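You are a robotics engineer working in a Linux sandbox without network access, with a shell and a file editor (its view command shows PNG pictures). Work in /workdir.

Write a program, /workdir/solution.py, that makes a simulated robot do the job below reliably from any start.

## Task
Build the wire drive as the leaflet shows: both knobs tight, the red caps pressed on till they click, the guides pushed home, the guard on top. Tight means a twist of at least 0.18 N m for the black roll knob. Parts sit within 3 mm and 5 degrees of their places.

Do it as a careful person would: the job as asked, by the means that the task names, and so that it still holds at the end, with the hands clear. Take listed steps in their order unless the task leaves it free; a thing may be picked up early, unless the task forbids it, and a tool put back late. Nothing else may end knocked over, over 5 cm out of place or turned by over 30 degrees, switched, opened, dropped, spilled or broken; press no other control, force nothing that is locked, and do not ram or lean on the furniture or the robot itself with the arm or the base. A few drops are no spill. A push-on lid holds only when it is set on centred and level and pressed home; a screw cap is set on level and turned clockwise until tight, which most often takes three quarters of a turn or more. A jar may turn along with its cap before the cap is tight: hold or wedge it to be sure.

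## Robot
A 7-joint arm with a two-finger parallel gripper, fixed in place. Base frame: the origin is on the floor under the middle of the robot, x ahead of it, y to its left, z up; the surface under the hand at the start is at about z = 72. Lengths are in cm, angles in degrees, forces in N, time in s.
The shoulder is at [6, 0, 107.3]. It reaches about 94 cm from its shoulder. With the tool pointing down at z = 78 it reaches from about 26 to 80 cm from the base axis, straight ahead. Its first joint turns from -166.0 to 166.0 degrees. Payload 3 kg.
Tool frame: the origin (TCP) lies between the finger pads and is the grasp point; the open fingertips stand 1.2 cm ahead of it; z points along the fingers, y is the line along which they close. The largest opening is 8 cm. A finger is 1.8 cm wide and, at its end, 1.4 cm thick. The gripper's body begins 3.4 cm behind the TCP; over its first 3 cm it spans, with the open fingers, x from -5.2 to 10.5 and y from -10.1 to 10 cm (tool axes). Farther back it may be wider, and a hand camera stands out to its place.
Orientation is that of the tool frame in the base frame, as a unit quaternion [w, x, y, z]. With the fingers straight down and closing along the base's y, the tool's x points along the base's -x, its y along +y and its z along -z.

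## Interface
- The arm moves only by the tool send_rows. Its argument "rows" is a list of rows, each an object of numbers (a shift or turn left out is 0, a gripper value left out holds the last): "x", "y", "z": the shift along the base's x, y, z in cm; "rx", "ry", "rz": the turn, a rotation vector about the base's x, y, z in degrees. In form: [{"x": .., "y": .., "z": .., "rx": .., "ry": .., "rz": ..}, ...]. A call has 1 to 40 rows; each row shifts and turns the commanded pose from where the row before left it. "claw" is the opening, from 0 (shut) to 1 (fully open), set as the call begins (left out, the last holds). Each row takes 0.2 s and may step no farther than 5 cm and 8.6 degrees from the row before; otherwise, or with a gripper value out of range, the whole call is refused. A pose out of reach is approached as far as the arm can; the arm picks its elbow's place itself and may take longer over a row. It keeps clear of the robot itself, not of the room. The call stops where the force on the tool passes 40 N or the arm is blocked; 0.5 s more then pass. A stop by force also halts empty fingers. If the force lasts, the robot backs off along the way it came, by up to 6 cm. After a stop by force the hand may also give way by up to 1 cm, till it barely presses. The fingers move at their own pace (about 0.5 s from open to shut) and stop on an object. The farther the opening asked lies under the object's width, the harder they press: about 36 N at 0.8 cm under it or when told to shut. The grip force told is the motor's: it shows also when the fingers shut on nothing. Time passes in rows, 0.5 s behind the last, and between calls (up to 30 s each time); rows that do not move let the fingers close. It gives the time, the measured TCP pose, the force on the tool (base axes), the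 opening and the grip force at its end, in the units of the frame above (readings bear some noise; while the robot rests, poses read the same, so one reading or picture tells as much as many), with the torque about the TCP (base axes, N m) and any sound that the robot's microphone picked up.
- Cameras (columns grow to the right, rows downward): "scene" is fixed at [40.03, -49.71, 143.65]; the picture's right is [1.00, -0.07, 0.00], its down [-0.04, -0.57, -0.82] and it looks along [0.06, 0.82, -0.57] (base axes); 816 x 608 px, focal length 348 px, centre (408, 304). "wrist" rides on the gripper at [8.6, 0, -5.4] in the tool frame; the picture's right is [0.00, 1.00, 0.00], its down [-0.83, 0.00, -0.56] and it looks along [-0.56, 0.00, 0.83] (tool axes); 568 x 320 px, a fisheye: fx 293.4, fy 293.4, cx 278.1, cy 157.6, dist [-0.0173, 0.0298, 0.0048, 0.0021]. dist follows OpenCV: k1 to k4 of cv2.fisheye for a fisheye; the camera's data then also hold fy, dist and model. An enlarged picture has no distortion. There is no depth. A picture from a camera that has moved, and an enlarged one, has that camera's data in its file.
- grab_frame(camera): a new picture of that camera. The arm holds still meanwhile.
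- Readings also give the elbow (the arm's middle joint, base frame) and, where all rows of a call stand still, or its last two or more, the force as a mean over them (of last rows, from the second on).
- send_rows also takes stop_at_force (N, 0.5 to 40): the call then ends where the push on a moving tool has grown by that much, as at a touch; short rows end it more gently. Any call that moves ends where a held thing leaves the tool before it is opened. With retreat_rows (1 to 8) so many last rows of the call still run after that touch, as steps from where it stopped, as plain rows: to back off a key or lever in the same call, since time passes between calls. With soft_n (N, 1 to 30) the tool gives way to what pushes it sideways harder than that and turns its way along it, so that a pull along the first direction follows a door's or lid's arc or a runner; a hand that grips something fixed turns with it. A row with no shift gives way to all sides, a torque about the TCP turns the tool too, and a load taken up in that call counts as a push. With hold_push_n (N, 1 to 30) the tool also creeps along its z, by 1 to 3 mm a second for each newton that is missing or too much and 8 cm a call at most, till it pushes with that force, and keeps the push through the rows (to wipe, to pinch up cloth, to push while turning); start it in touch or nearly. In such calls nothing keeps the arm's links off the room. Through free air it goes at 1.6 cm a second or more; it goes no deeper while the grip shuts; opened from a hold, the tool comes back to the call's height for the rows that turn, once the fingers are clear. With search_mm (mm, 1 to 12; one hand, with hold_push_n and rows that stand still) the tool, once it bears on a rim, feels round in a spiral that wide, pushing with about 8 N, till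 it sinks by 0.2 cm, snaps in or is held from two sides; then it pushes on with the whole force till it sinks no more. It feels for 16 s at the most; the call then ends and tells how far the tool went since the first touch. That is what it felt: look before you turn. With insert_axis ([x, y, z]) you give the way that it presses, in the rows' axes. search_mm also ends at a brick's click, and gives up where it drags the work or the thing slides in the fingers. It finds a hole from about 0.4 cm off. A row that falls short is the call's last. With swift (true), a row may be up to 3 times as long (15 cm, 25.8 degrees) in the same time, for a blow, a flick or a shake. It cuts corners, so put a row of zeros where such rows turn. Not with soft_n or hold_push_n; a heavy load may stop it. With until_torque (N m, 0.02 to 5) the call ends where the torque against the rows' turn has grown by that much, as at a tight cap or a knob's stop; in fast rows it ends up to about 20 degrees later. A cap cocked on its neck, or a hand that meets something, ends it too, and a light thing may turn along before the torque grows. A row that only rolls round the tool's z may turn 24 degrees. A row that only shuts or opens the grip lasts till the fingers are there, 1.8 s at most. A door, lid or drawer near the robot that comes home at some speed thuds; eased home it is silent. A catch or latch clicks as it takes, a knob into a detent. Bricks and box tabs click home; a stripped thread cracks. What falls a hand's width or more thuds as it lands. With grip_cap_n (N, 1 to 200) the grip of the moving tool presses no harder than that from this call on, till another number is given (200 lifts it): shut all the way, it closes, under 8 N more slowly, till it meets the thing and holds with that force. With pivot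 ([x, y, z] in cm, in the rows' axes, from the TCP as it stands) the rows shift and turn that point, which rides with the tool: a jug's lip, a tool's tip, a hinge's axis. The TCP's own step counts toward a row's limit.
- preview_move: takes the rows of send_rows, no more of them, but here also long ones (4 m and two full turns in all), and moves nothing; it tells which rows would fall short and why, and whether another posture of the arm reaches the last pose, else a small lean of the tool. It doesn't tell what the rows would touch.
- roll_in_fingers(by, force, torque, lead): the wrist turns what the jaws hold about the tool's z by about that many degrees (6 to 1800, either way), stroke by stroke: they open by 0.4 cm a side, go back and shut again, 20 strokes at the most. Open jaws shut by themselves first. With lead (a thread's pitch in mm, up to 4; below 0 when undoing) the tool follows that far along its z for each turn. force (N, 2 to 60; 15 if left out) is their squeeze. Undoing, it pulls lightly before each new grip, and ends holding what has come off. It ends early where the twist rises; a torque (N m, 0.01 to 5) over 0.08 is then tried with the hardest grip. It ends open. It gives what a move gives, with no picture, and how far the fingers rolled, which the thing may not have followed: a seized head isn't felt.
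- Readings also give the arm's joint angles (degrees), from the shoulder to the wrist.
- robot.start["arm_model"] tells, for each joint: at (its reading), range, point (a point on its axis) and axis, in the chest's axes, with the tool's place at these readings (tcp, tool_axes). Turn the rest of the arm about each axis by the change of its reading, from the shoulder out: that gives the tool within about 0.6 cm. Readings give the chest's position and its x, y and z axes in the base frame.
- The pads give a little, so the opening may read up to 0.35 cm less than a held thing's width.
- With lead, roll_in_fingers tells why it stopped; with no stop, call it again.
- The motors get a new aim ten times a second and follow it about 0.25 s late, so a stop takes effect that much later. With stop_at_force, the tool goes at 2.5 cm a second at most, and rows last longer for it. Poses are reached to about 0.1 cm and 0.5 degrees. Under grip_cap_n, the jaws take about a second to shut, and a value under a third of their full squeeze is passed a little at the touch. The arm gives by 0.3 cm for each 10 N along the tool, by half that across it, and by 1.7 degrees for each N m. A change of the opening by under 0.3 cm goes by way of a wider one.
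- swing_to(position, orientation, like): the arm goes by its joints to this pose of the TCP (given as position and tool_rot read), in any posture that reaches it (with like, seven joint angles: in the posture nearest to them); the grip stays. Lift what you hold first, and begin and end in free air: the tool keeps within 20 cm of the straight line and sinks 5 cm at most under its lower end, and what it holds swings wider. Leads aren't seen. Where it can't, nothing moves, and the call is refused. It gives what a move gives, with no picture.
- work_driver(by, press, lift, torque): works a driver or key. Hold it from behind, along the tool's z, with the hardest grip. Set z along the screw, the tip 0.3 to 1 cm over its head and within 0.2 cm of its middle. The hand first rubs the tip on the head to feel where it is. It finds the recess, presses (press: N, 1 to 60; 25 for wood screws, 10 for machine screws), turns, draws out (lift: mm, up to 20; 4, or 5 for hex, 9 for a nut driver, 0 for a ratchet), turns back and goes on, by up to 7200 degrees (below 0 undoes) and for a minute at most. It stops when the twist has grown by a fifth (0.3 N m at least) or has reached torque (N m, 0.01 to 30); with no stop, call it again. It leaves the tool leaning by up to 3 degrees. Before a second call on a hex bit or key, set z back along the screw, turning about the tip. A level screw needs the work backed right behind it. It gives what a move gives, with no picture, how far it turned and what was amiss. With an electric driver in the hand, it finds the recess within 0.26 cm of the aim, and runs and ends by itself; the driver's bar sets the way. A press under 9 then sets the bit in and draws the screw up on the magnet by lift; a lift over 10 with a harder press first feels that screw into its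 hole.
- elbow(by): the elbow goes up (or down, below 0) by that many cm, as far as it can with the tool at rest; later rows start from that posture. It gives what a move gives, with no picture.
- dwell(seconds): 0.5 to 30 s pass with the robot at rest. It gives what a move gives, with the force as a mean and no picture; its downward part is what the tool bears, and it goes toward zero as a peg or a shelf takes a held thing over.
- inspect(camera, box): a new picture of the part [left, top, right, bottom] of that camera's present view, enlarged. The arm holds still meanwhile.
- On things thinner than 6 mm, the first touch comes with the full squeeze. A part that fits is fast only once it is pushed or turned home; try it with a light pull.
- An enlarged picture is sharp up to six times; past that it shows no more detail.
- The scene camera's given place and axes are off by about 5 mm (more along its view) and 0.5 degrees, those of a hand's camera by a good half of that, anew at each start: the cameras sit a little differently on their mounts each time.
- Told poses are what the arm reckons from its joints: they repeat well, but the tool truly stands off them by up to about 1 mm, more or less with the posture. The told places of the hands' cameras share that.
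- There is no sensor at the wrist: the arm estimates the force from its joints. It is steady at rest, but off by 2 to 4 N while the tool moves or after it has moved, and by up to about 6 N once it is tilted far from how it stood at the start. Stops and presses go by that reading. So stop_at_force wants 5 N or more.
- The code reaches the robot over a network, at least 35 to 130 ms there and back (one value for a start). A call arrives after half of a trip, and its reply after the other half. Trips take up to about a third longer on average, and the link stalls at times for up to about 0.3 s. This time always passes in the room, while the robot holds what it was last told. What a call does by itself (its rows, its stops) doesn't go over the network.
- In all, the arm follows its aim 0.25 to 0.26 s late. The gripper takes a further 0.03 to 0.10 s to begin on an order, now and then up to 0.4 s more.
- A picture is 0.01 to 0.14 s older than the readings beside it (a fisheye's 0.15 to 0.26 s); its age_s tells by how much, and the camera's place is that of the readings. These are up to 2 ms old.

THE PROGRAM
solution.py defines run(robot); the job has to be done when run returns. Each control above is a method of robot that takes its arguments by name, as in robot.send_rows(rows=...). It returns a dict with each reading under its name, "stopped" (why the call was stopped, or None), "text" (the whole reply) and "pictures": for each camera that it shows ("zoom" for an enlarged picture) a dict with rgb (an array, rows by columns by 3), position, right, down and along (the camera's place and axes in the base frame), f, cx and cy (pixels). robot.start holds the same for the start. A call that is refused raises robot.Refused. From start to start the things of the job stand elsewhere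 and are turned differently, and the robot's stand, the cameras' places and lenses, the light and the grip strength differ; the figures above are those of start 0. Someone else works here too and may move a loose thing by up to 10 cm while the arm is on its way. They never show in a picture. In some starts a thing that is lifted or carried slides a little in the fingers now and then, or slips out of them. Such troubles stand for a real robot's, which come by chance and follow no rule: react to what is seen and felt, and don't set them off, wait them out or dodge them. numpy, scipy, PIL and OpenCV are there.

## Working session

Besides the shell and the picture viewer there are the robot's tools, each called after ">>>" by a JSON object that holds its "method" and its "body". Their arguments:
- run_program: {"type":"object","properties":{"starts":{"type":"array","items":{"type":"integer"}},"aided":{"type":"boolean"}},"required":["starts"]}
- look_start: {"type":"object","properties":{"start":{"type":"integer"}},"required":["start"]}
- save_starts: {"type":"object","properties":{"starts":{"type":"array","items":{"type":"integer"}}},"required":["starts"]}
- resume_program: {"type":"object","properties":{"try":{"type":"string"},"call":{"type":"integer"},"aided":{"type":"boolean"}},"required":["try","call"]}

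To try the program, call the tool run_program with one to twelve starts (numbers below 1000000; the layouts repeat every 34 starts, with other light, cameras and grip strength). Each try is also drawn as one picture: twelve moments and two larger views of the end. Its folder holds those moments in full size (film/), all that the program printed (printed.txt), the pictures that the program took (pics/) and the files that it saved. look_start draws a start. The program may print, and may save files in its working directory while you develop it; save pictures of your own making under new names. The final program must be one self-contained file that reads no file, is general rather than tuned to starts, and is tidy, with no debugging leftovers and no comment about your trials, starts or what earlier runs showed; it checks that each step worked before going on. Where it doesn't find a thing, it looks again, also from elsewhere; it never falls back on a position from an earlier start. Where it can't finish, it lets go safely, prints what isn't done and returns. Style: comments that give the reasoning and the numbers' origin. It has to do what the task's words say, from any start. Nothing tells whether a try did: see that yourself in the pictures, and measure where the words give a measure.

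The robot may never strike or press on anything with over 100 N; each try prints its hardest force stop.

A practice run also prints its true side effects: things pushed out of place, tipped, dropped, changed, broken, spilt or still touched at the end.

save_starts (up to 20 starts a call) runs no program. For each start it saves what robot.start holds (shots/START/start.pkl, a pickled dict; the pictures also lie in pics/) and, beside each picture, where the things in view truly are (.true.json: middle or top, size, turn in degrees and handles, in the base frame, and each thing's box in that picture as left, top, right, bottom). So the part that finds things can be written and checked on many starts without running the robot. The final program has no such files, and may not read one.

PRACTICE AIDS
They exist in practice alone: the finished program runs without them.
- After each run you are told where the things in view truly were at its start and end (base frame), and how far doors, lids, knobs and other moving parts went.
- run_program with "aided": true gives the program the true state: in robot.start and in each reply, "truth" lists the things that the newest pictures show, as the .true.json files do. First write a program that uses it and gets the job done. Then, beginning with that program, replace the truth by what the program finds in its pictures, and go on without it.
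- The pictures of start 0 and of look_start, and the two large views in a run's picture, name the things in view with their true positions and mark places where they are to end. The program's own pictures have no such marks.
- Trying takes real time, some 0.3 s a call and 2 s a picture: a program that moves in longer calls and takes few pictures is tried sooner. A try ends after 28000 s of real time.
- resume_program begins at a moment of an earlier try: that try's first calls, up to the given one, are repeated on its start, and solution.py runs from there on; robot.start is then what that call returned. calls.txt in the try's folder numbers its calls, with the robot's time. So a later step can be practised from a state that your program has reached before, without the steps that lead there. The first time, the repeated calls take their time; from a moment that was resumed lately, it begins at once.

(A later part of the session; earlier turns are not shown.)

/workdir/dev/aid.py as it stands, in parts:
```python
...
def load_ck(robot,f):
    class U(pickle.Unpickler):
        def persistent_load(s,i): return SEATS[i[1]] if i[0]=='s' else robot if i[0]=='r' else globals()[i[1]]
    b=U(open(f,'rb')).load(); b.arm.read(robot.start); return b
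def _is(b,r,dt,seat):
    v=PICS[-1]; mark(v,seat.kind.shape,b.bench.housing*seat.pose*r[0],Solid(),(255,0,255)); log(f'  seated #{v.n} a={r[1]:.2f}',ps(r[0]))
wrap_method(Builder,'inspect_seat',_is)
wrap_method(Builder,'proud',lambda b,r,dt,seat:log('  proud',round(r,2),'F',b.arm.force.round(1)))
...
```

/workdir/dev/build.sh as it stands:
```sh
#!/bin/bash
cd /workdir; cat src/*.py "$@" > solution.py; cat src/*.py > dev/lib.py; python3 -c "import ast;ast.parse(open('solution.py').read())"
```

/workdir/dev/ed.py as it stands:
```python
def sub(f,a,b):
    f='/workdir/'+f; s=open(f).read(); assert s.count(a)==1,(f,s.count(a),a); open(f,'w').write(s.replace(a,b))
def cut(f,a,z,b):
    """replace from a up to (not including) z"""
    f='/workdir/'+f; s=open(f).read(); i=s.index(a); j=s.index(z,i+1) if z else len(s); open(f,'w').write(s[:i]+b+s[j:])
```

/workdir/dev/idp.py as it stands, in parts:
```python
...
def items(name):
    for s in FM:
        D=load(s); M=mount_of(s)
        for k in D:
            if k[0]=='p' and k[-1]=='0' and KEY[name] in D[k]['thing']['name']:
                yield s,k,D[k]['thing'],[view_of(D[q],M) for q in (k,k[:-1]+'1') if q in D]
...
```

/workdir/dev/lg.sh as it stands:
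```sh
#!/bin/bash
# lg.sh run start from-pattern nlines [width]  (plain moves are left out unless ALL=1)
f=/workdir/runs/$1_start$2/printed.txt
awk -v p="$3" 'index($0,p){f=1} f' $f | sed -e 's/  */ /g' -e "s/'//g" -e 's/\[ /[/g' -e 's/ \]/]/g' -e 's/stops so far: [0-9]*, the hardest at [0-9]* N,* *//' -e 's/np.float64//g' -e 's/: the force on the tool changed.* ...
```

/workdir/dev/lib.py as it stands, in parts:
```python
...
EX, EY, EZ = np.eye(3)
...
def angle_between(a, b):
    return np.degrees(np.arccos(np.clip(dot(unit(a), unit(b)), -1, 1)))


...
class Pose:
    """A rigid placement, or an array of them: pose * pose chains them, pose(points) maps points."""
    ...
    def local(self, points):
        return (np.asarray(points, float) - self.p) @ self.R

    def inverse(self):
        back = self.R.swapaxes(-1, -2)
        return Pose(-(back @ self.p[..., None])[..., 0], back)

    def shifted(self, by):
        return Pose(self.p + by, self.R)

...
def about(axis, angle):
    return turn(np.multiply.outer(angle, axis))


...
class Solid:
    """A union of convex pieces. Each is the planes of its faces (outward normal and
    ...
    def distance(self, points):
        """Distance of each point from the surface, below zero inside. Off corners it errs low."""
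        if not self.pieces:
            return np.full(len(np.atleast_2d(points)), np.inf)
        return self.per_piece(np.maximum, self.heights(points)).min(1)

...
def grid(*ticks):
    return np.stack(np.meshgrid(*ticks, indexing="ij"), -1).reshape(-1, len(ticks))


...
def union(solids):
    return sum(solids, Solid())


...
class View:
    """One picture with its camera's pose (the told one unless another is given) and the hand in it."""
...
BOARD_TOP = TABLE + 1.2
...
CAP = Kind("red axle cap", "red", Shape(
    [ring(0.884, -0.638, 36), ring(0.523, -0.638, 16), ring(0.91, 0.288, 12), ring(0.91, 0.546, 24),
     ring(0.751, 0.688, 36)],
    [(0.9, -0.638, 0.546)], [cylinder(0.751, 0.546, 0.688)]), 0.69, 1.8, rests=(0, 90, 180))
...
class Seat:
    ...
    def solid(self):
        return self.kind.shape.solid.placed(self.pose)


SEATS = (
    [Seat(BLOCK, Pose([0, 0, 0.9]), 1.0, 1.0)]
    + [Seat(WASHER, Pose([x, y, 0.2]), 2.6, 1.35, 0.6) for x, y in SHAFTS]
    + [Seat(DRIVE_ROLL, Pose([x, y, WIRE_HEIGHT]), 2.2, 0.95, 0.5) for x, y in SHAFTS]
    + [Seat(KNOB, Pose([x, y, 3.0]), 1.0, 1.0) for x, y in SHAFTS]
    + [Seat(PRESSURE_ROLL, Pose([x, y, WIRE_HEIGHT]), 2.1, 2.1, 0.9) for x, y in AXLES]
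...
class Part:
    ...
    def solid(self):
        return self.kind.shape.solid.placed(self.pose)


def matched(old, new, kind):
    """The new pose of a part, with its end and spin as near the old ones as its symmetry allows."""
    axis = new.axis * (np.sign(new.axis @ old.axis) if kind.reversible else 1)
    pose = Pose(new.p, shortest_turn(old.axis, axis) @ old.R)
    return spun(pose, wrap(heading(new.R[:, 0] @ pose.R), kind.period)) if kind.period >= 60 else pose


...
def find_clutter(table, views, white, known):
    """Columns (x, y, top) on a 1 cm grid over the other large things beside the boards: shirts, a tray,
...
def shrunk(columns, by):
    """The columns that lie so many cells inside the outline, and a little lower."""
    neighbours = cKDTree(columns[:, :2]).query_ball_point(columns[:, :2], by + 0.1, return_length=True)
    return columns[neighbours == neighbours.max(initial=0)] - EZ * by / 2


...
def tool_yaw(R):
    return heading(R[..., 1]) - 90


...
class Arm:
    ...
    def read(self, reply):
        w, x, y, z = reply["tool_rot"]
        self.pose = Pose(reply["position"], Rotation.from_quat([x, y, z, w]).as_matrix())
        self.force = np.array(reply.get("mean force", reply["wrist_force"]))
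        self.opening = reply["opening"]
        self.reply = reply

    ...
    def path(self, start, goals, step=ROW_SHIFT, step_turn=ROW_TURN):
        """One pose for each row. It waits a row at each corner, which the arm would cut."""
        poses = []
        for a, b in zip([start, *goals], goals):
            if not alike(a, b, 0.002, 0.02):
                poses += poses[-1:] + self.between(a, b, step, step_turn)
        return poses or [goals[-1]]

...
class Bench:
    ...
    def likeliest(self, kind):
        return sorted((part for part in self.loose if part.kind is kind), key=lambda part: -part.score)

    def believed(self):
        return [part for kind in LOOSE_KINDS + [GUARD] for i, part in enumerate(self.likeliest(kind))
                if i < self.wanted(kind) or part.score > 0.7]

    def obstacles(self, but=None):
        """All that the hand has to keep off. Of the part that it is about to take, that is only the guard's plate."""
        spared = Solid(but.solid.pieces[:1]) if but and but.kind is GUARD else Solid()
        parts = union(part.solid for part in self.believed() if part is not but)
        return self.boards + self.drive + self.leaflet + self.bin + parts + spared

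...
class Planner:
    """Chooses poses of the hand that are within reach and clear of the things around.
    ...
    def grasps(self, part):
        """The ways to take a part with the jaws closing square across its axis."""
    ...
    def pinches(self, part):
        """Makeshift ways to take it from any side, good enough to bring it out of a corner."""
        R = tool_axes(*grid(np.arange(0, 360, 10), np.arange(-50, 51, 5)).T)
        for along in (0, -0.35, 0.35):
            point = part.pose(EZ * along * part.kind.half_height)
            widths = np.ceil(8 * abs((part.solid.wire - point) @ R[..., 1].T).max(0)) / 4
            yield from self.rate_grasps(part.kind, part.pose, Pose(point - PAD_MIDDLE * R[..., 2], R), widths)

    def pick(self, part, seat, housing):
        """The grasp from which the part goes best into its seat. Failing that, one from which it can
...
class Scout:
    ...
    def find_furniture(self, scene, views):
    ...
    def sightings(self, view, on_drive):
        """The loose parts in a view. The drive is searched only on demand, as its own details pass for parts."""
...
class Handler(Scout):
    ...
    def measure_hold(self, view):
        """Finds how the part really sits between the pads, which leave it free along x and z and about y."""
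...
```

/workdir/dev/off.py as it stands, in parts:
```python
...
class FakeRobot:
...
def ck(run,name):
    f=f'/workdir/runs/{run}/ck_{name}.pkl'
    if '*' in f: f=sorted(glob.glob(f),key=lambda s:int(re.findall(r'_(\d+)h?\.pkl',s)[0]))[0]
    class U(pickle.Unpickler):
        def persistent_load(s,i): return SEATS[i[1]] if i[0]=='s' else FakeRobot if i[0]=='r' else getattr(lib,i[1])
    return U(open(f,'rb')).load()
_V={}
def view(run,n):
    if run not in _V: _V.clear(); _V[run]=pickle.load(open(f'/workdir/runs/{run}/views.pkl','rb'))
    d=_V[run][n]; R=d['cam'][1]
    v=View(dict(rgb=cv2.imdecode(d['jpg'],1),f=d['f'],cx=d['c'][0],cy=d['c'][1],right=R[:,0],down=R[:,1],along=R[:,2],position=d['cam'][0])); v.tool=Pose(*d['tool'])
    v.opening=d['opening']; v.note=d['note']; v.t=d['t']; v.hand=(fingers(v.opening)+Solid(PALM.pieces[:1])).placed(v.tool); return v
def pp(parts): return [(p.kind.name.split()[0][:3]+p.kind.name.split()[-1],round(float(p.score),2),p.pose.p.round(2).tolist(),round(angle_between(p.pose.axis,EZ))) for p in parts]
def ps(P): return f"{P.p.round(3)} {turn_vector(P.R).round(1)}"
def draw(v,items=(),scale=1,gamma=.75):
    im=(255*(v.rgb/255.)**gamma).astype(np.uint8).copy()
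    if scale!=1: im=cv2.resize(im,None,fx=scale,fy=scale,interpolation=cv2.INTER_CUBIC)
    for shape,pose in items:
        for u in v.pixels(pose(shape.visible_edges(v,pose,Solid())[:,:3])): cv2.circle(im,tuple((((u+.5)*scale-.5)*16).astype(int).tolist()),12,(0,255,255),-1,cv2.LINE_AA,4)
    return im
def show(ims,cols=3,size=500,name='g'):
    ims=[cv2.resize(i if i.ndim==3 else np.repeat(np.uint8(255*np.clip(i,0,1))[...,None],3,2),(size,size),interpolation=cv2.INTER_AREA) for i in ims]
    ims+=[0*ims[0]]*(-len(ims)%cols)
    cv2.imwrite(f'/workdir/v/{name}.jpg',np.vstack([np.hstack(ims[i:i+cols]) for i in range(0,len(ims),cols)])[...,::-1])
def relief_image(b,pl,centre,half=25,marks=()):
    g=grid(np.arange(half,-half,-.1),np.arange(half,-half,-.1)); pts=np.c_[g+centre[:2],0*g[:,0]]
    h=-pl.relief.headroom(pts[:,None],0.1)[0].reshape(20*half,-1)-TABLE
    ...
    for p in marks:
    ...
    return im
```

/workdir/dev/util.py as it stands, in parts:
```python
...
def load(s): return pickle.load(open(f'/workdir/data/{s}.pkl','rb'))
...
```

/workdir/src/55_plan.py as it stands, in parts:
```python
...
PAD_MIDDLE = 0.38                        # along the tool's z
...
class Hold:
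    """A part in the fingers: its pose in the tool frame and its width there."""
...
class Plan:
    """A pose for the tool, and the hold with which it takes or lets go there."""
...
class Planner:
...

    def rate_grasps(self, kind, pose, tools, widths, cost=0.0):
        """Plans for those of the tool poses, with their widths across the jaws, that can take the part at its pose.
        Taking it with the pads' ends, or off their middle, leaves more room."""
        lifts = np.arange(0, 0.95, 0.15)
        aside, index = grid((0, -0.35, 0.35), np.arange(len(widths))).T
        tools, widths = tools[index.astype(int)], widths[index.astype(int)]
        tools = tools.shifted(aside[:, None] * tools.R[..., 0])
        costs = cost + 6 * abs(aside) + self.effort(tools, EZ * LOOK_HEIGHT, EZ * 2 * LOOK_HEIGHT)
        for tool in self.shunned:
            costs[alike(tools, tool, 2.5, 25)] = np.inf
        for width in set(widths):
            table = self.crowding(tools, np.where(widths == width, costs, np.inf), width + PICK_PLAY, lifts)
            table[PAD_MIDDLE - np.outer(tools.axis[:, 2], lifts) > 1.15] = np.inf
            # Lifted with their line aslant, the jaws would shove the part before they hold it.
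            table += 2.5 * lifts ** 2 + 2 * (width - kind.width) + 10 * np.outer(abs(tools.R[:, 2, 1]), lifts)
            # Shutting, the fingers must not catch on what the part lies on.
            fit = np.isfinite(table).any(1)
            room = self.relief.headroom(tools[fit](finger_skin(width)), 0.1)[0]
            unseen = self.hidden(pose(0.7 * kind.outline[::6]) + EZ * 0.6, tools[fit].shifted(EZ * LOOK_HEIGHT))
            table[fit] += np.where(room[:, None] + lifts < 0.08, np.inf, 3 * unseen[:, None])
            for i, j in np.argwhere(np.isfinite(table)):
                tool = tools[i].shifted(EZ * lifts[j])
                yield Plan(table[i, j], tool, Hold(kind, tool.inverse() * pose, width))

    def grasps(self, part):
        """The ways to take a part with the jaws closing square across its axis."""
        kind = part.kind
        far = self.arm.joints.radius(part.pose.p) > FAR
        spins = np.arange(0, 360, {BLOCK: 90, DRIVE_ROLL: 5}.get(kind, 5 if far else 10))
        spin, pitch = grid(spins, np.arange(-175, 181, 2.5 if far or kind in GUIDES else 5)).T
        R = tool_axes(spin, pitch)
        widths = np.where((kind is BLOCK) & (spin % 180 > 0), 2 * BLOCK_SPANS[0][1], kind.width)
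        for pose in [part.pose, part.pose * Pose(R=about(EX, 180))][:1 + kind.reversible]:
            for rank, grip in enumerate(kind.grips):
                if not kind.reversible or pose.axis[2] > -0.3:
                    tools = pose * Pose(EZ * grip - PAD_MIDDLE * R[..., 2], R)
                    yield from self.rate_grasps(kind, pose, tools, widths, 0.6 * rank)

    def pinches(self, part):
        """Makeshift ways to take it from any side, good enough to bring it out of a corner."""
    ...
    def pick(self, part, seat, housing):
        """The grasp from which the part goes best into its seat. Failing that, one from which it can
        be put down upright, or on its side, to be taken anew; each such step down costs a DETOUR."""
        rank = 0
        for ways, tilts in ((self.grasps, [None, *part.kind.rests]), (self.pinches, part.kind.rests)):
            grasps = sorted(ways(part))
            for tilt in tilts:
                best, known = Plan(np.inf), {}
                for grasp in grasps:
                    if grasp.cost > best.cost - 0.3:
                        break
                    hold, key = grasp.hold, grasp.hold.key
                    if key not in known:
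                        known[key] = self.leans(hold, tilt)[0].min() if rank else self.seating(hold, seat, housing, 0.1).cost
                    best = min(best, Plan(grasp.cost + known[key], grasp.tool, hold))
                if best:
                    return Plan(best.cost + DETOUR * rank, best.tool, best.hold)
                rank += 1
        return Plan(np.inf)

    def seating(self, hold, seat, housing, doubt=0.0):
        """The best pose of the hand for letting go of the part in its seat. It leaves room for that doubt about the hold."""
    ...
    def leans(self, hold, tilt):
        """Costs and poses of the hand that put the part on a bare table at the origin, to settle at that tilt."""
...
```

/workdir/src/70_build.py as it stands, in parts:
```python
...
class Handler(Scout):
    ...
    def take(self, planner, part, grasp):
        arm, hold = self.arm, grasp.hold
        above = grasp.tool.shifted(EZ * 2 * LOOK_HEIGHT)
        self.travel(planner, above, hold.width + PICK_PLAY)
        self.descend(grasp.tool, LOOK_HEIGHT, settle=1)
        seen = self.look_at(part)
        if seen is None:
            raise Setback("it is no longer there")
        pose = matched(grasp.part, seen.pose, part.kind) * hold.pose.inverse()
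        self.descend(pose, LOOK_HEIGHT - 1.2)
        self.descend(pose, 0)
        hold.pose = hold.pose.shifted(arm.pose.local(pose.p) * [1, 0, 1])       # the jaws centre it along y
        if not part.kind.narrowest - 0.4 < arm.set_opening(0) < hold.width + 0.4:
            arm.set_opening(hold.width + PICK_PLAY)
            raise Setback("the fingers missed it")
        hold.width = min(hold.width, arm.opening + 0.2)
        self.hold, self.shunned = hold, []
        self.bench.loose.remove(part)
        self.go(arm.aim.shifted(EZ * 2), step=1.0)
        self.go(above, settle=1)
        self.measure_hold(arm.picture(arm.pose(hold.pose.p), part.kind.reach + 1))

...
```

```bash
cd /workdir; export OMP_NUM_THREADS=1 OPENBLAS_NUM_THREADS=1; dev/build.sh dev/aid.py; ls runs/026_start203 | grep ck_ | tr '\n' ' '; python3 - <<'E'
import json,glob
T=json.load(open(glob.glob('/workdir/shots/33/pics/*scene*.true.json')[0])); T=T if isinstance(T,list) else T.get('things',T)
for t in T: print({k:v for k,v in t.items() if k not in('box',)})
E
dev/lg.sh 026 203 "=== 10" 40 220
```

```text
ck_0_0.pkl ck_0_60h.pkl ck_10_671.pkl ck_10_690.pkl ck_10_739.pkl ck_10_789.pkl ck_10_839.pkl ck_1_72.pkl ck_1_87h.pkl ck_2_101.pkl ck_2_117h.pkl ck_3_131.pkl ck_3_148.pkl ck_3_168h.pkl ck_3_179.pkl ck_3_194h.pkl ck_4_209.pkl ck_4_226h.pkl ck_5_258.pkl ck_5_273h.pkl ck_5_283.pkl ck_5_298h.pkl ck_6_430.pkl ck_6_445h.pkl ck_7_577.pkl ck_7_595h.pkl ck_8_606.pkl ck_8_622h.pkl ck_9_633.pkl ck_9_649h.pkl ck_survey1.pkl ck_survey2.pkl ck_survey3.pkl ck_survey4.pkl ck_survey5.pkl ck_survey6.pkl {'name': 'wire drive housing', 'centre': [45.8, 24.5, 78.1], 'size': [17.0, 17.8, 12.2], 'yaw': -40.0, 'tilt': 0, 'foot_top_z': [72.0, 84.2]}
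{'name': 'brass thrust washer', 'centre': [19.6, 38.5, 74.2], 'size': [2.8, 2.8, 0.4], 'yaw': -47.0, 'tilt': 0, 'foot_top_z': [74.0, 74.4]}
{'name': 'blue drive roll', 'centre': [33.0, 35.2, 73.8], 'size': [4.0, 3.9, 1.2], 'yaw': -61.0, 'tilt': 0, 'foot_top_z': [73.2, 74.4]}
{'name': 'black pressure roll', 'centre': [43.2, 3.2, 72.6], 'size': [4.0, 4.0, 1.2], 'yaw': 149.0, 'tilt': 0, 'foot_top_z': [72.0, 73.2]}
{'name': 'brass thrust washer', 'centre': [25.4, 32.4, 74.2], 'size': [2.8, 2.8, 0.4], 'yaw': -47.0, 'tilt': 0, 'foot_top_z': [74.0, 74.4]}
{'name': 'blue drive roll', 'centre': [42.1, 51.5, 73.2], 'size': [4.0, 3.9, 1.2], 'yaw': -14.0, 'tilt': 19, 'foot_top_z': [71.7, 74.7]}
{'name': 'black pressure roll', 'centre': [40.6, 10.6, 72.6], 'size': [4.0, 4.0, 1.2], 'yaw': -49.0, 'tilt': 0, 'foot_top_z': [72.0, 73.2]}
{'name': 'white inlet guide', 'centre': [34.5, 52.1, 73.9], 'size': [1.5, 1.5, 4.3], 'yaw': 43.0, 'tilt': 90, 'foot_top_z': [73.1, 74.8]}
{'name': 'brass outlet guide', 'centre': [57.2, 6.0, 73.9], 'size': [1.5, 1.5, 4.3], 'yaw': -134.0, 'tilt': 90, 'foot_top_z': [73.1, 74.8]}
{'name': 'brass guide block', 'centre': [13.9, 36.4, 73.9], 'size': [1.6, 1.0, 3.8], 'yaw': 158.0, 'tilt': 0, 'foot_top_z': [72.0, 75.8]}
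{'name': 'amber guard', 'centre': [64.9, 13.8, 75.2], 'size': [16.4, 10.4, 2.4], 'yaw': -44.0, 'tilt': 0, 'foot_top_z': [74.0, 76.4]}
{'name': 'black roll knob', 'centre': [25.6, 21.1, 73.4], 'size': [2.6, 2.6, 2.8], 'yaw': -159.0, 'tilt': 0, 'foot_top_z': [72.0, 74.8]}
{'name': 'red axle cap', 'centre': [73.3, 16.1, 72.7], 'size': [1.8, 1.8, 1.4], 'yaw': 57.0, 'tilt': 0, 'foot_top_z': [72.0, 73.3]}
{'name': 'black roll knob', 'centre': [27.9, 44.0, 74.6], 'size': [2.6, 2.6, 2.8], 'yaw': 2.0, 'tilt': 0, 'foot_top_z': [73.2, 76.0]}
{'name': 'red axle cap', 'centre': [52.2, 0.4, 73.9], 'size': [1.8, 1.8, 1.4], 'yaw': 75.0, 'tilt': 0, 'foot_top_z': [73.2, 74.5]}
{'name': 'roll board', 'centre': [29.8, 42.3, 73.3], 'size': [17.0, 27.0, 2.6], 'yaw': -47.0, 'tilt': 0, 'foot_top_z': [72.0, 74.6]}
[671.4] === 10 red axle cap 
[674.0] found #81 1.8s [(redcap, 0.78, [73.27, 16.12, 72.64], 0)]
[690.1] shape GUARD a=0.79 [64.825 13.693 74.972] [2. 0. -44.1] 2.8 s
[690.1] found #82 3.1s [(whiguide, 0.86, [34.29, 51.79, 73.94], 90), (whiguide, 0.63, [35.01, 22.53, 78.95], 90), (whiguide, 0.49, [62.94, 42.31, 72.75], 90), (whiguide, 0.47, [36.17, 26.26, 78.95], 90), (whiguide, 0.45,
[690.1] found #83 3.4s [(whiguide, 0.89, [34.36, 51.95, 73.95], 90), (whiguide, 0.6, [43.07, 29.35, 78.95], 90), (braguide, 0.59, [38.33, 64.91, 72.75], 90), (whiguide, 0.52, [39.77, 30.64, 78.94], 90), (braguide, 0.49, 
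[690.1] found #84 7.3s [(whiguide, 0.5, [50.28, 21.02, 78.95], 90), (whiguide, 0.5, [43.58, 28.74, 78.95], 90), (whiguide, 0.49, [49.3, 27.75, 77.56], 90), (whiguide, 0.47, [47.99, 10.1, 72.75], 90), (whiguide, 0.46, [41
[690.1] found #85 4.9s [(braguide, 0.71, [56.95, 5.95, 73.95], 90), (whiguide, 0.55, [40.06, 18.26, 78.95], 90), (whiguide, 0.52, [43.16, 15.71, 78.95], 90), (whiguide, 0.48, [52.4, 14.56, 72.75], 90), (whiguide, 0.48, [
[690.1] found #86 4.3s [(redcap, 0.81, [72.97, 15.89, 72.64], 0), (braguide, 0.77, [56.93, 5.81, 73.95], 90), (whiguide, 0.56, [63.2, 41.93, 72.75], 90), (whiguide, 0.44, [47.48, 13.56, 78.95], 90), (whiguide, 0.42, [45.
[690.1] found #87 8.2s [(redcap, 0.77, [72.8, 15.79, 73.84], 0), (braguide, 0.73, [57.32, 6.21, 73.94], 90), (whiguide, 0.55, [63.81, 8.55, 74.75], 90), (whiguide, 0.53, [52.26, 19.25, 78.95], 90), (whiguide, 0.53, [47.8
[690.1] survey 36 s white [227. 188. 165.] [(redcap, 0.81, [73.0, 15.9, 72.6]), (whiguide, 0.89, [34.4, 52.0, 73.9]), (whiguide, 0.55, [63.8, 8.5, 74.7]), (braguide, 0.77, [56.9, 5.8, 73.9]), (braguide, 0.44, [38.3, 64.9
[690.1] SETBACK the hand cannot get at it
[690.1] === 10 red axle cap 
[724.0] found #88 0.7s [(redcap, 0.75, [73.21, 16.12, 72.63], 0)]
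[739.4] shape GUARD a=0.85 [64.847 13.711 75.071] [1.4 -0.9 -44.2] 2.7 s
[739.4] found #89 3.8s [(whiguide, 0.79, [34.46, 51.8, 73.95], 90), (whiguide, 0.61, [35.07, 24.8, 78.95], 90), (whiguide, 0.54, [37.34, 21.04, 78.95], 90), (braguide, 0.5, [38.76, 64.97, 72.75], 90), (whiguide, 0.46, [3
[739.4] found #90 4.7s [(whiguide, 0.81, [34.45, 51.96, 73.95], 90), (whiguide, 0.6, [39.84, 30.25, 78.95], 90), (whiguide, 0.56, [42.21, 30.33, 78.95], 90), (braguide, 0.54, [38.33, 64.9, 72.75], 90), (whiguide, 0.45, [
[739.4] found #91 9.8s [(whiguide, 0.58, [41.67, 28.42, 78.95], 90), (redcap, 0.57, [72.12, 16.29, 74.23], 75), (whiguide, 0.54, [49.96, 23.25, 78.95], 90), (whiguide, 0.52, [74.23, 32.64, 72.75], 90), (braguide, 0.52, [
[739.4] found #92 5.3s [(braguide, 0.71, [57.07, 5.94, 73.95], 90), (whiguide, 0.68, [34.56, 51.81, 73.95], 90), (whiguide, 0.58, [41.58, 17.04, 78.95], 90), (whiguide, 0.47, [45.09, 13.95, 78.95], 90), (whiguide, 0.45, 
[739.4] found #93 4.2s [(braguide, 0.73, [57.03, 5.83, 73.95], 90), (whiguide, 0.5, [74.07, 32.68, 72.75], 90)]
[739.4] found #94 9.0s [(redcap, 0.77, [73.07, 15.67, 73.84], 0), (braguide, 0.72, [57.47, 6.15, 73.95], 90), (whiguide, 0.59, [52.54, 19.22, 78.95], 90), (whiguide, 0.54, [72.38, 34.12, 72.75], 90), (whiguide, 0.48, [67
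[739.4] survey 41 s white [227. 188. 165.] [(redcap, 0.77, [73.1, 15.7, 73.8]), (redcap, 0.28, [93.2, 18.1, 72.9]), (whiguide, 0.81, [34.5, 52.0, 73.9]), (whiguide, 0.48, [67.7, 5.4, 73.9]), (braguide, 0.73, [57.0, 5.8, 
[739.4] SETBACK the hand cannot get at it
[739.4] === 10 red axle cap 
[773.9] found #95 1.1s [(redcap, 0.76, [73.23, 16.05, 72.64], 0)]
[789.2] shape GUARD a=0.78 [64.914 13.756 74.99] [2.3 1.7 -44.] 3.0 s
[789.2] found #96 6.1s [(whiguide, 0.51, [46.05, 28.59, 78.95], 90), (whiguide, 0.49, [12.15, 56.74, 72.75], 90), (braguide, 0.48, [38.57, 65.16, 72.75], 90), (whiguide, 0.48, [39.49, 30.29, 78.95], 90), (whiguide, 0.47,
[789.2] found #97 5.4s [(whiguide, 0.94, [34.36, 52.04, 73.95], 90), (whiguide, 0.63, [38.45, 29.02, 78.95], 90), (whiguide, 0.57, [64.04, 41.61, 72.75], 90), (whiguide, 0.5, [52.47, 52.15, 72.75], 90), (whiguide, 0.46, 
[789.2] found #98 9.2s [(whiguide, 0.79, [34.42, 51.94, 73.95], 90), (whiguide, 0.58, [41.98, 30.25, 78.95], 90), (whiguide, 0.58, [73.37, 33.29, 72.75], 90), (whiguide, 0.48, [51.89, 52.99, 72.75], 90), (whiguide, 0.47,
[789.2] found #99 6.1s [(whiguide, 0.55, [48.43, 16.13, 78.95], 90), (whiguide, 0.54, [35.26, 22.4, 78.95], 90), (whiguide, 0.54, [39.81, 18.42, 78.95], 90), (whiguide, 0.51, [63.52, 41.67, 72.74], 90), (whiguide, 0.5, [
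[789.2] found #100 7.3s [(redcap, 0.79, [72.22, 15.49, 73.84], 0), (braguide, 0.69, [57.07, 5.89, 73.95], 90), (whiguide, 0.55, [45.37, 13.81, 78.95], 90), (whiguide, 0.55, [47.35, 13.93, 78.95], 90), (whiguide, 0.39, [5
[789.2] found #101 9.5s [(redcap, 0.81, [72.8, 16.12, 73.84], 0), (braguide, 0.78, [57.28, 6.2, 73.95], 90), (whiguide, 0.67, [52.07, 19.43, 78.95], 90), (redcap, 0.61, [89.29, 11.51, 72.9], 90), (whiguide, 0.52, [72.39,
[789.2] survey 49 s white [227. 188. 165.] [(redcap, 0.81, [72.8, 16.1, 73.8]), (redcap, 0.46, [89.3, 11.5, 72.9]), (whiguide, 0.94, [34.4, 52.0, 73.9]), (whiguide, 0.5, [52.1, 19.4, 78.9]), (braguide, 0.78, [57.3, 6.2, 
[789.2] SETBACK the hand cannot get at it
[789.2] === 10 red axle cap 
[821.8] found #102 2.5s [(redcap, 0.76, [73.23, 16.07, 72.63], 0)]
[838.6] shape GUARD a=0.82 [64.814 13.74 74.993] [2.3 -0.4 -43.9] 3.2 s
[838.6] found #103 5.9s [(whiguide, 0.87, [34.25, 51.9, 73.94], 90), (whiguide, 0.61, [35.08, 22.62, 78.95], 90), (whiguide, 0.55, [11.73, 57.21, 72.75], 90), (whiguide, 0.54, [37.66, 28.56, 78.95], 90), (whiguide, 0.51,
[838.6] found #104 4.0s [(whiguide, 0.87, [34.54, 51.97, 73.94], 90), (braguide, 0.57, [38.54, 64.94, 72.75], 90), (whiguide, 0.54, [43.15, 29.42, 78.95], 90), (whiguide, 0.52, [38.59, 29.07, 78.95], 90), (whiguide, 0.5,
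[838.6] found #105 8.8s [(whiguide, 0.55, [50.26, 21.05, 78.95], 90), (whiguide, 0.5, [41.52, 28.37, 78.95], 90), (whiguide, 0.48, [47.9, 9.89, 72.75], 90), (whiguide, 0.48, [49.32, 27.76, 77.45], 90), (whiguide, 0.44, [
[838.6] found #106 6.8s [(braguide, 0.73, [56.86, 5.91, 73.95], 90), (whiguide, 0.61, [39.97, 18.23, 78.95], 90), (whiguide, 0.53, [52.04, 51.96, 72.75], 90), (whiguide, 0.51, [43.12, 15.72, 78.95], 90), (whiguide, 0.48,
```

```bash
cd /workdir; export OMP_NUM_THREADS=1 OPENBLAS_NUM_THREADS=1; cat > /tmp/a.py <<'E'
import sys,json; sys.path.insert(0,'/workdir/dev')
from off import *
run='026_start203'; d='/workdir/runs/'+run
def scene(d):
    j=json.load(open(d+'/pics/000_scene.json')); j['rgb']=cv2.imread(d+'/pics/000_scene.png')[...,::-1].copy(); return View(j)
b=ck(run,'survey2'); bench=b.bench; bench.bin=Solid(); b.shunned=[]
views=[view(run,i) for i in range(1,7)]
H=bench.housing; b.find_furniture(scene(d),views); bench.housing=H
views=[view(run,i) for i in range(82,88)]
bench.clutter=find_clutter(bench.table,views,b.white,bench.obstacles())
parts = union(part.solid for part in bench.believed())
bench.clutter = bench.clutter[parts.distance(bench.clutter * [1, 1, 0] + EZ * BOARD_TOP) > 1]
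part=bench.likeliest(CAP)[0]; part.pose=Pose([73.27,16.12,72.64],part.pose.R)
print('gap to board',bench.boards.distance(part.pose.p), bench.table.local(part.pose.p))
for ease in (0,1,3):
    t=time.time(); pl=Planner(b.arm,bench.obstacles(part),shrunk(bench.clutter,ease)); g=pl.pick(part,SEATS[10],bench.housing)
    print(ease,g.cost,g and (ps(g.tool),g.hold.pose.p,angle_between(g.tool.axis,-EZ),g.hold.width),time.time()-t)
    print(len(list(pl.grasps(part))),len(list(pl.pinches(part))))
ims=[draw(view(run,81),[(CAP.shape,part.pose)]),draw(view(run,87)),relief_image(b,pl,part.pose.p,12,[part.solid.wire])]
show(ims)
E
python3 /tmp/a.py
```

```text
gap to board [1.187] [26.976 13.004  0.64 ]
0 inf Plan(cost=inf, tool=None, hold=None) 0.9113702774047852
0 0
1 inf Plan(cost=inf, tool=None, hold=None) 0.8862676620483398
0 0
3 inf Plan(cost=inf, tool=None, hold=None) 0.8500981330871582
0 0
```

View /workdir/v/g.jpg

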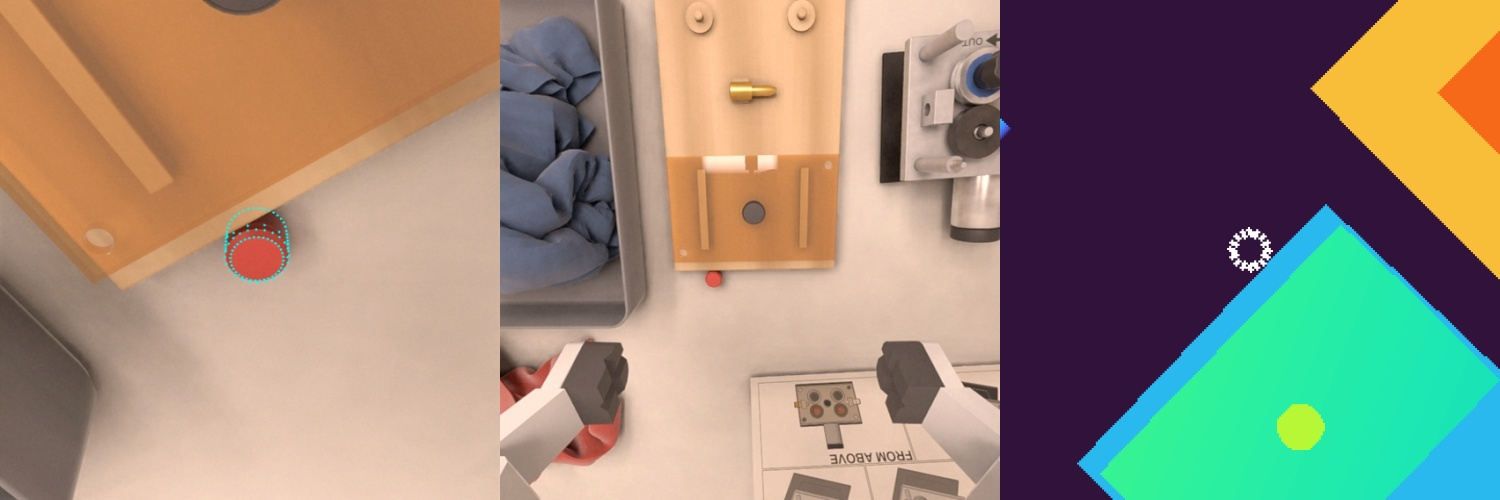

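```bash
cd /workdir; export OMP_NUM_THREADS=1 OPENBLAS_NUM_THREADS=1; cat > /tmp/e.py <<'E'
from ed import *
f='src/55_plan.py'
sub(f,'''    def rate_grasps(self, kind, pose, tools, widths, cost=0.0):
        """Plans for those of the tool poses, with their widths across the jaws, that can take the part at its pose.
        Taking it with the pads' ends, or off their middle, leaves more room."""
        lifts = np.arange(0, 0.95, 0.15)
        aside, index = grid((0, -0.35, 0.35), np.arange(len(widths))).T
        tools, widths = tools[index.astype(int)], widths[index.astype(int)]
        tools = tools.shifted(aside[:, None] * tools.R[..., 0])
''','''    def rate_grasps(self, kind, pose, tools, widths, cost=0.0, cant=0):
        """Plans for those of the tool poses, with their widths across the jaws, that can take the part at its pose.
        Taking it with the pads' ends, or off their middle, leaves more room. So does a cant, which lifts
        one end of the palm; the pads then tip the part by as much when they shut."""
        lifts = np.arange(0, 0.95, 0.15)
        aside, index = grid((0, -0.35, 0.35), np.arange(len(widths))).T
        tipped = Pose(EZ * PAD_MIDDLE, about(EX, cant)) * Pose(-EZ * PAD_MIDDLE)
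        tools, widths = tools[index.astype(int)] * tipped, widths[index.astype(int)]
        tools = tools.shifted(aside[:, None] * tools.R[..., 0])
''')
sub(f,'''                yield Plan(table[i, j], tool, Hold(kind, tool.inverse() * pose, width))

    def grasps(self, part):
''','''                held = tipped * tool.inverse() * pose
                yield Plan(table[i, j], tool, Hold(kind, Pose(held.p * [1, 0, 1], held.R), width))

    def grasps(self, part, cant=0):
''')
sub(f,'''tools, widths, 0.6 * rank)

''','''tools, widths, 0.6 * rank, cant)

    def canted_grasps(self, part):
        for cant in (-14, -8, 8, 14):
            yield from self.grasps(part, cant)

''')
sub(f,'''        rank = 0
        for ways, tilts in ((self.grasps, [None, *part.kind.rests]), (self.pinches, part.kind.rests)):
''','''        rank, rests = 0, list(part.kind.rests)
        for ways, tilts in ((self.grasps, [None] + rests), (self.canted_grasps, [None] + rests), (self.pinches, rests)):
''')
f='src/70_build.py'
sub(f,'''        pose = matched(grasp.part, seen.pose, part.kind) * hold.pose.inverse()
''','''        pose = matched(part.pose, seen.pose, part.kind) * part.pose.inverse() * grasp.tool
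''')
E
PYTHONPATH=$PYTHONPATH:/workdir/dev python3 /tmp/e.py; dev/build.sh dev/aid.py; sed -i 's/^ims=.*//; s/^show.*//; s/    print(len(list.*/    print(len(list(pl.canted_grasps(part))), g.tool.R[2,1])/' /tmp/a.py; python3 /tmp/a.py
```

```text
gap to board [1.187] [26.976 13.004  0.64 ]Traceback (most recent call last):
  File "/tmp/a.py", line 16, in <module>
    t=time.time(); pl=Planner(b.arm,bench.obstacles(part),shrunk(bench.clutter,ease)); g=pl.pick(part,SEATS[10],bench.housing)
                                                                                         ~~~~~~~^^^^^^^^^^^^^^^^^^^^^^^^^^^^^^
  File "/workdir/dev/lib.py", line 1475, in pick
    known[key] = self.leans(hold, tilt)[0].min() if rank else self.seating(hold, seat, housing, 0.1).cost
                 ~~~~~~~~~~^^^^^^^^^^^^
  File "/workdir/dev/lib.py", line 1538, in leans
    off = abs(angle_between((tools * hold.pose).axis, EZ) - tilt) / hold.kind.steady
              ~~~~~~~~~~~~~~~~~~~~~~~~~~~~~~~~~~~~~~~~~~~~^~~~~~
TypeError: unsupported operand type(s) for -: 'float' and 'NoneType'
```

```bash
cd /workdir; export OMP_NUM_THREADS=1 OPENBLAS_NUM_THREADS=1; cat > /tmp/e.py <<'E'
from ed import *
f='src/55_plan.py'
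sub(f,'''                        known[key] = self.leans(hold, tilt)[0].min() if rank else self.seating(hold, seat, housing, 0.1).cost
''','''                        known[key] = (self.seating(hold, seat, housing, 0.1).cost if tilt is None
                                      else self.leans(hold, tilt)[0].min())
''')
E
PYTHONPATH=$PYTHONPATH:/workdir/dev python3 /tmp/e.py; dev/build.sh dev/aid.py; python3 /tmp/a.py
```

```text
gap to board [1.187] [26.976 13.004  0.64 ]
0 127.60808526348613 ('[73.454 16.422 73.766] [-74.5 159.7 -11.2]', array([0.35, 0.  , 1.13]), np.float64(8.00309388130164), np.float64(1.8)) 1.2151281833648682
2 -0.1392263599207227
1 127.60808526348613 ('[73.454 16.422 73.766] [-74.5 159.7 -11.2]', array([0.35, 0.  , 1.13]), np.float64(8.00309388130164), np.float64(1.8)) 1.1548347473144531
2 -0.1392263599207227
3 127.60808526348613 ('[73.454 16.422 73.766] [-74.5 159.7 -11.2]', array([0.35, 0.  , 1.13]), np.float64(8.00309388130164), np.float64(1.8)) 1.1998190879821777
2 -0.1392263599207227
```

```bash
cd /workdir; export OMP_NUM_THREADS=1 OPENBLAS_NUM_THREADS=1; cat > /tmp/e.py <<'E'
from ed import *
f='src/55_plan.py'
sub(f,'''5 if far else 10))''','''5 if far or cant else 10))''')
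sub(f,'''(-14, -8, 8, 14)''','''(-15, -10, -5, 5, 10, 15)''')
E
PYTHONPATH=$PYTHONPATH:/workdir/dev python3 /tmp/e.py; dev/build.sh dev/aid.py; cat >> /tmp/a.py <<'E'
for g in sorted(pl.canted_grasps(part))[:20]: print(round(g.cost,1),g.tool.p,round(tool_yaw(g.tool.R)-bench.table.yaw),round(np.degrees(np.arcsin(g.tool.R[2,1]))),g.hold.pose.p,round(angle_between(g.hold.pose.axis,-EZ)))
E
python3 /tmp/a.py
```

```text
gap to board [1.187] [26.976 13.004  0.64 ]
0 127.68852492870006 ('[73.471 16.414 73.764] [-67.2 162.2 -14.2]', array([0.35, 0.  , 1.13]), np.float64(10.001861774125539), np.float64(1.8)) 2.8563718795776367
5 -0.17368000134234843
1 127.68852492870006 ('[73.471 16.414 73.764] [-67.2 162.2 -14.2]', array([0.35, 0.  , 1.13]), np.float64(10.001861774125539), np.float64(1.8)) 3.023192882537842
5 -0.17368000134234843
3 127.68852492870006 ('[73.471 16.414 73.764] [-67.2 162.2 -14.2]', array([0.35, 0.  , 1.13]), np.float64(10.001861774125539), np.float64(1.8)) 3.0473520755767822
5 -0.17368000134234843
7.4 [73.471 16.414 73.764] 90 -10 [0.35 0.   1.13] 0
7.5 [73.444 16.43  73.764] 95 -10 [0.35 0.   1.13] 0
8.2 [73.496 16.395 73.764] 85 -10 [0.35 0.   1.13] 0
8.3 [73.223 16.167 73.764] 90 -10 [0.   0.   1.13] 0
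10.5 [73.417 16.444 73.764] 100 -10 [0.35 0.   1.13] 0
```

```bash
cd /workdir; export OMP_NUM_THREADS=1 OPENBLAS_NUM_THREADS=1; ls runs/026_start174 | grep ck_ | tr '\n' ' '; grep -n "#84\|#85\|#101\|#102\|#103" runs/026_start174/printed.txt | cut -c1-260; cat dev/reg.py
```

```text
ck_0_0.pkl ck_0_65h.pkl ck_1_104h.pkl ck_1_87.pkl ck_2_120.pkl ck_2_139h.pkl ck_3_150.pkl ck_3_167h.pkl ck_4_202.pkl ck_4_220h.pkl ck_5_238.pkl ck_5_255h.pkl ck_6_423.pkl ck_6_440h.pkl ck_7_578.pkl ck_7_595h.pkl ck_7_606.pkl ck_7_619h.pkl ck_7_627.pkl ck_7_641h.pkl ck_7_649.pkl ck_7_663h.pkl ck_7_671.pkl ck_7_684h.pkl ck_7_692.pkl ck_7_705h.pkl ck_7_713.pkl ck_7_727h.pkl ck_7_734.pkl ck_7_748h.pkl ck_8_759.pkl ck_8_776.pkl ck_8_838.pkl ck_8_892h.pkl ck_8_903.pkl ck_8_930.pkl ck_8_945.pkl ck_survey1.pkl ck_survey2.pkl 218:[ 783.1]   found #84 2.0s [('redcap', 0.67, [47.75, 35.79, 72.64], 0)]
219:[ 786.9]   found #85 3.9s [('redcap', 0.75, [44.2, 43.09, 73.84], 0), ('redcap', 0.69, [47.74, 35.81, 72.64], 0), ('braguide', 0.68, [44.81, 47.51, 73.95], 90), ('blaroll', 0.41, [52.12, 36.59, 74.69], 30)]
240:[ 892.0]   hold #101 a=0.26 open 3.97 [-0.569  0.236  1.117] axis [ 0.906 -0.    -0.423] spin 53.8
245:[ 906.5]   found #102 0.4s [('whiguide', 0.41, [-3.06, 61.54, 73.95], 90)]
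246:[ 908.6]   found #103 1.9s [('whiguide', 0.75, [-2.8, 61.51, 73.94], 90), ('braguide', 0.42, [-12.7, 71.7, 72.75], 90)]
from off import *
from multiprocessing import Pool
import collections
cv2.setNumThreads(1)
import os; NOTRACK=os.environ.get("NT")
def one(it):
    run,n,c,T,moved,sv=it; b=ck(run,c); v=view(run,n); t=time.process_time()
    if NOTRACK: b.bench.loose=b.bench.likeliest(GUARD)
    F=b.sightings(v,COLOURS); dt=time.process_time()-t
    scr=b.bench.drive+b.bench.leaflet; out=[]; used=[]
    for name,p in T:
        k=[k for k in LOOSE_KINDS if k.name==name][0]
        near=[f for f in F if f.kind is k and np.linalg.norm((f.pose.p-p)[:2])<1.6]; used+=near
        if v.shows(p+ring(k.reach,0.6,8)[:,:3],b.bench.drive,8).all():
            f=max(near,key=lambda f:f.score,default=None)
            out.append((name,'miss',0,0) if f is None else (name,'ok' if np.linalg.norm(f.pose.p-p)<(0.7 if sv else .45) else 'off',f.score,np.linalg.norm(f.pose.p-p)))
    out+=[(f.kind.name,'false',f.score,tuple(f.pose.p.round())) for f in F if f not in used and f.kind.name not in moved]
    return it,out,dt
if __name__=='__main__':
    items=pickle.load(open('/workdir/data/reg.pkl','rb')); sv=sys.argv[1]=='s'
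    items=[i for i in items if i[5]==sv][::int(sys.argv[2]) if len(sys.argv)>2 else 1]
    res=Pool(2).map(one,items,4); S=collections.defaultdict(lambda:collections.defaultdict(list)); bad=[]
    for it,out,dt in res:
        for name,what,score,e in out:
            S[name][what].append(score)
            if what in('miss','off') or what=='false' and score>.5 or what=='ok' and score<.5: bad.append(f"{it[0][1:3]}_{it[0][9:]}#{it[1]} {name.split()[0][:3]}{name.split()[-1]} {what} {score:.2f}"+(f' e{e:.1f}' if what=='off' else ''))
    for name,d in S.items(): print(f'{name:20s} ok {len(d["ok"]):3d} med {np.median(d["ok"] or [0]):.2f} p10 {np.percentile(d["ok"] or [0],10):.2f} | off {len(d["off"])} miss {len(d["miss"])} | false {len(d["false"])} max {max(d["false"],default=0):.2f}')
    print(len(items),'views',round(np.mean([r[2] for r in res]),1),'s each'); print('; '.join(bad[:int(sys.argv[3]) if len(sys.argv)>3 else 60]))
```

```bash
cd /workdir; export OMP_NUM_THREADS=1 OPENBLAS_NUM_THREADS=1; python3 - <<'E'
import re
s=open('/workdir/dev/off.py').read()
s=s.replace("    return U(open(f,'rb')).load()","    b=U(open(f,'rb')).load()\n    if not hasattr(b.bench,'bin'): b.bench.bin=Solid()\n    if not hasattr(b,'shunned'): b.shunned=[]\n    return b")
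open('/workdir/dev/off.py','w').write(s)
s=open('/workdir/dev/reg.py').read().replace('b.sightings(v,COLOURS)','b.sightings(v,False)'); open('/workdir/dev/reg.py','w').write(s)
E
cat > /tmp/a.py <<'E'
import sys,json; sys.path.insert(0,'/workdir/dev')
from off import *
run='026_start174'; ims=[]
for c,n in (('8_776',84),('8_776',85),('8_903',102),('8_903',103)):
    b=ck(run,c); v=view(run,n); t=time.time(); F=b.sightings(v,False); print(n,pp(F),round(time.time()-t,1))
    ims.append(draw(v,[(f.kind.shape,f.pose) for f in F]))
b=ck(run,'8_892h'); v=view(run,101); print(b.hold.pose.p,b.hold.pose.axis); print(b.measure_hold(v),b.hold.pose.p,b.hold.pose.axis)
ims.append(draw(v,[(b.hold.kind.shape,b.arm.pose*b.hold.pose)]))
show(ims,3,420)
E
python3 /tmp/a.py
```

```text
84 [('redcap', 0.69, [47.75, 35.79, 72.64], 0), ('blaroll', 0.59, [53.03, 36.43, 74.22], 89), ('blaroll', 0.36, [57.79, 37.65, 74.07], 68)] 2.4
85 [('redcap', 0.76, [44.2, 43.09, 73.84], 0), ('blaroll', 0.75, [52.84, 35.69, 75.19], 90), ('blaroll', 0.55, [65.74, 27.25, 74.0], 90), ('braguide', 0.68, [44.81, 47.51, 73.95], 90), ('redcap', 0.68, [47.74, 35.81, 72.64], 0), ('blaroll', 0.48, [59.98, 29.05, 74.06], 67), ('blaroll', 0.42, [60.44, 47.07, 74.07], 68), ('blaroll', 0.39, [64.73, 35.15, 74.0], 59), ('blaroll', 0.32, [58.88, 45.26, 74.07], 69), ('blaroll', 0.38, [58.01, 36.4, 74.06], 67), ('blaroll', 0.27, [60.87, 35.2, 74.03], 62)] 5.3
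102 [('whiguide', 0.7, [-2.8, 61.53, 73.94], 90), ('blaroll', 0.57, [1.63, 55.52, 75.2], 90)] 0.5
103 [('blaroll', 0.78, [1.62, 55.36, 75.2], 90), ('whiguide', 0.74, [-2.8, 61.51, 73.94], 90), ('braguide', 0.31, [-12.72, 71.67, 72.75], 90), ('whiguide', 0.28, [6.11, 74.27, 72.74], 90)] 1.9
[-0.569  0.236  1.117] [ 0.906 -0.    -0.423]
0.37586951146743924 [-0.569  0.236  1.117] [ 0.906 -0.    -0.423]
```

View /workdir/v/g.jpg

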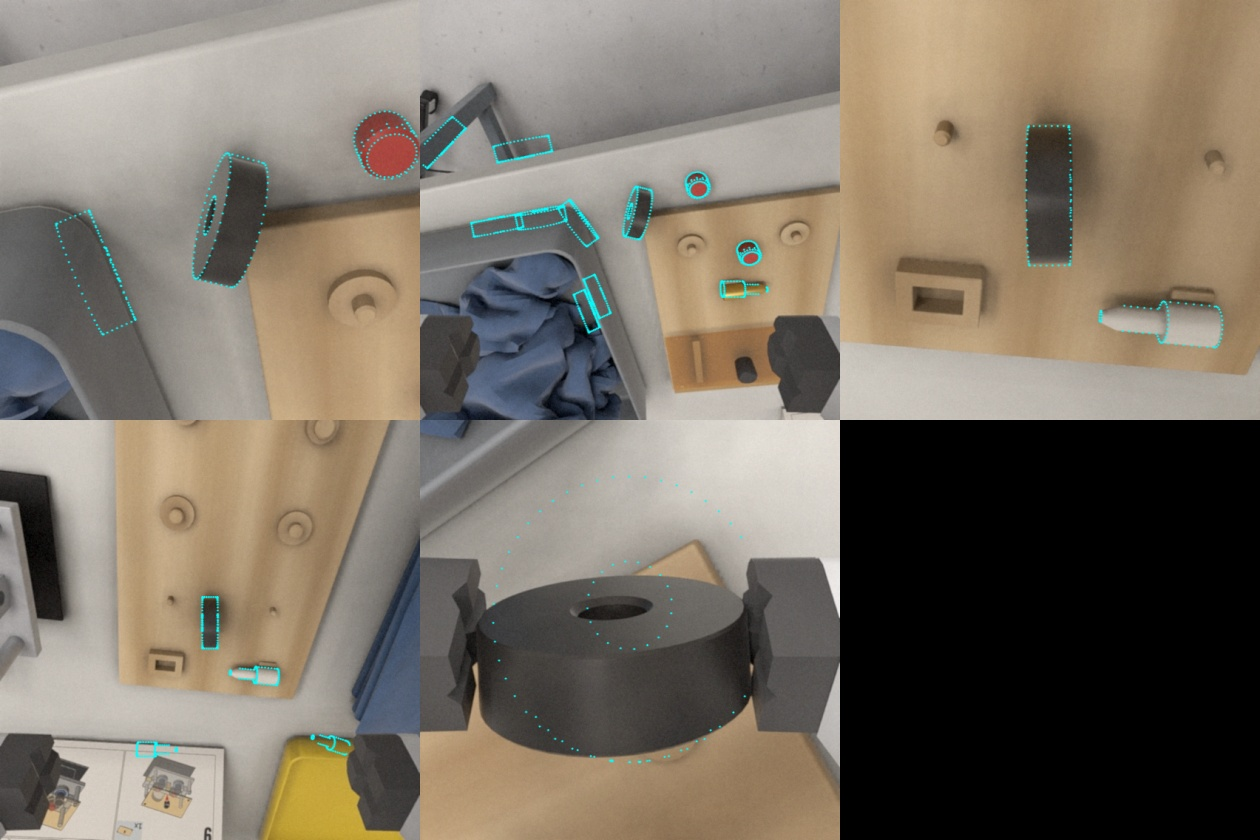

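```bash
cd /workdir; export OMP_NUM_THREADS=1 OPENBLAS_NUM_THREADS=1; cat > /tmp/a.py <<'E'
import sys,json; sys.path.insert(0,'/workdir/dev')
from off import *
run='026_start174'; ims=[]
b=ck(run,'8_892h'); v=view(run,101); b.hold.pose.p[1]=0; t=time.time(); print(b.measure_hold(v),b.hold.pose.p,b.hold.pose.axis,time.time()-t)
run='026_start202'
E
python3 /tmp/a.py; grep -n "SETBACK\|===" runs/026_start202/printed.txt | head -12; cd dev; timeout 500 python3 reg.py c 2 40
```

```text
0.7897622272601865 [-0.794 -0.     0.653] [ 0.789 -0.056  0.611] 0.16930818557739258
2:[   0.0] === 0 brass guide block 
29:[  75.0] === 1 brass thrust washer 
71:[ 140.5] SETBACK it has tipped in the fingers
73:[ 140.5] === 1 brass thrust washer (held)
75:[ 161.3] === 1 brass thrust washer 
90:[ 192.5] === 2 brass thrust washer 
97:[ 213.1] SETBACK it slipped in the fingers
99:[ 213.1] === 2 brass thrust washer (held)
117:[ 271.0] SETBACK the hand cannot get at it
119:[ 271.0] === 2 brass thrust washer 
129:[ 323.2] SETBACK the hand cannot get at it
131:[ 323.2] === 2 brass thrust washer 
brass thrust washer  ok  12 med 0.73 p10 0.69 | off 0 miss 0 | false 0 max 0.00
brass guide block    ok   8 med 0.74 p10 0.66 | off 0 miss 0 | false 0 max 0.00
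black pressure roll  ok   6 med 0.81 p10 0.77 | off 0 miss 0 | false 12 max 0.55
blue drive roll      ok  13 med 0.77 p10 0.74 | off 0 miss 1 | false 2 max 0.92
white inlet guide    ok   8 med 0.81 p10 0.65 | off 0 miss 1 | false 26 max 0.46
black roll knob      ok  12 med 0.78 p10 0.63 | off 0 miss 0 | false 2 max 0.41
red axle cap         ok  10 med 0.73 p10 0.65 | off 0 miss 0 | false 0 max 0.00
brass outlet guide   ok   0 med 0.00 p10 0.00 | off 0 miss 0 | false 1 max 0.30
76 views 1.4 s each
20_0#112 blaroll false 0.55; 20_2#49 whiguide miss 0.00; 20_2#97 whiguide ok 0.35; 20_3#28 bluroll miss 0.00; 20_3#28 bluroll false 0.92; 20_3#30 bluroll false 0.88
```

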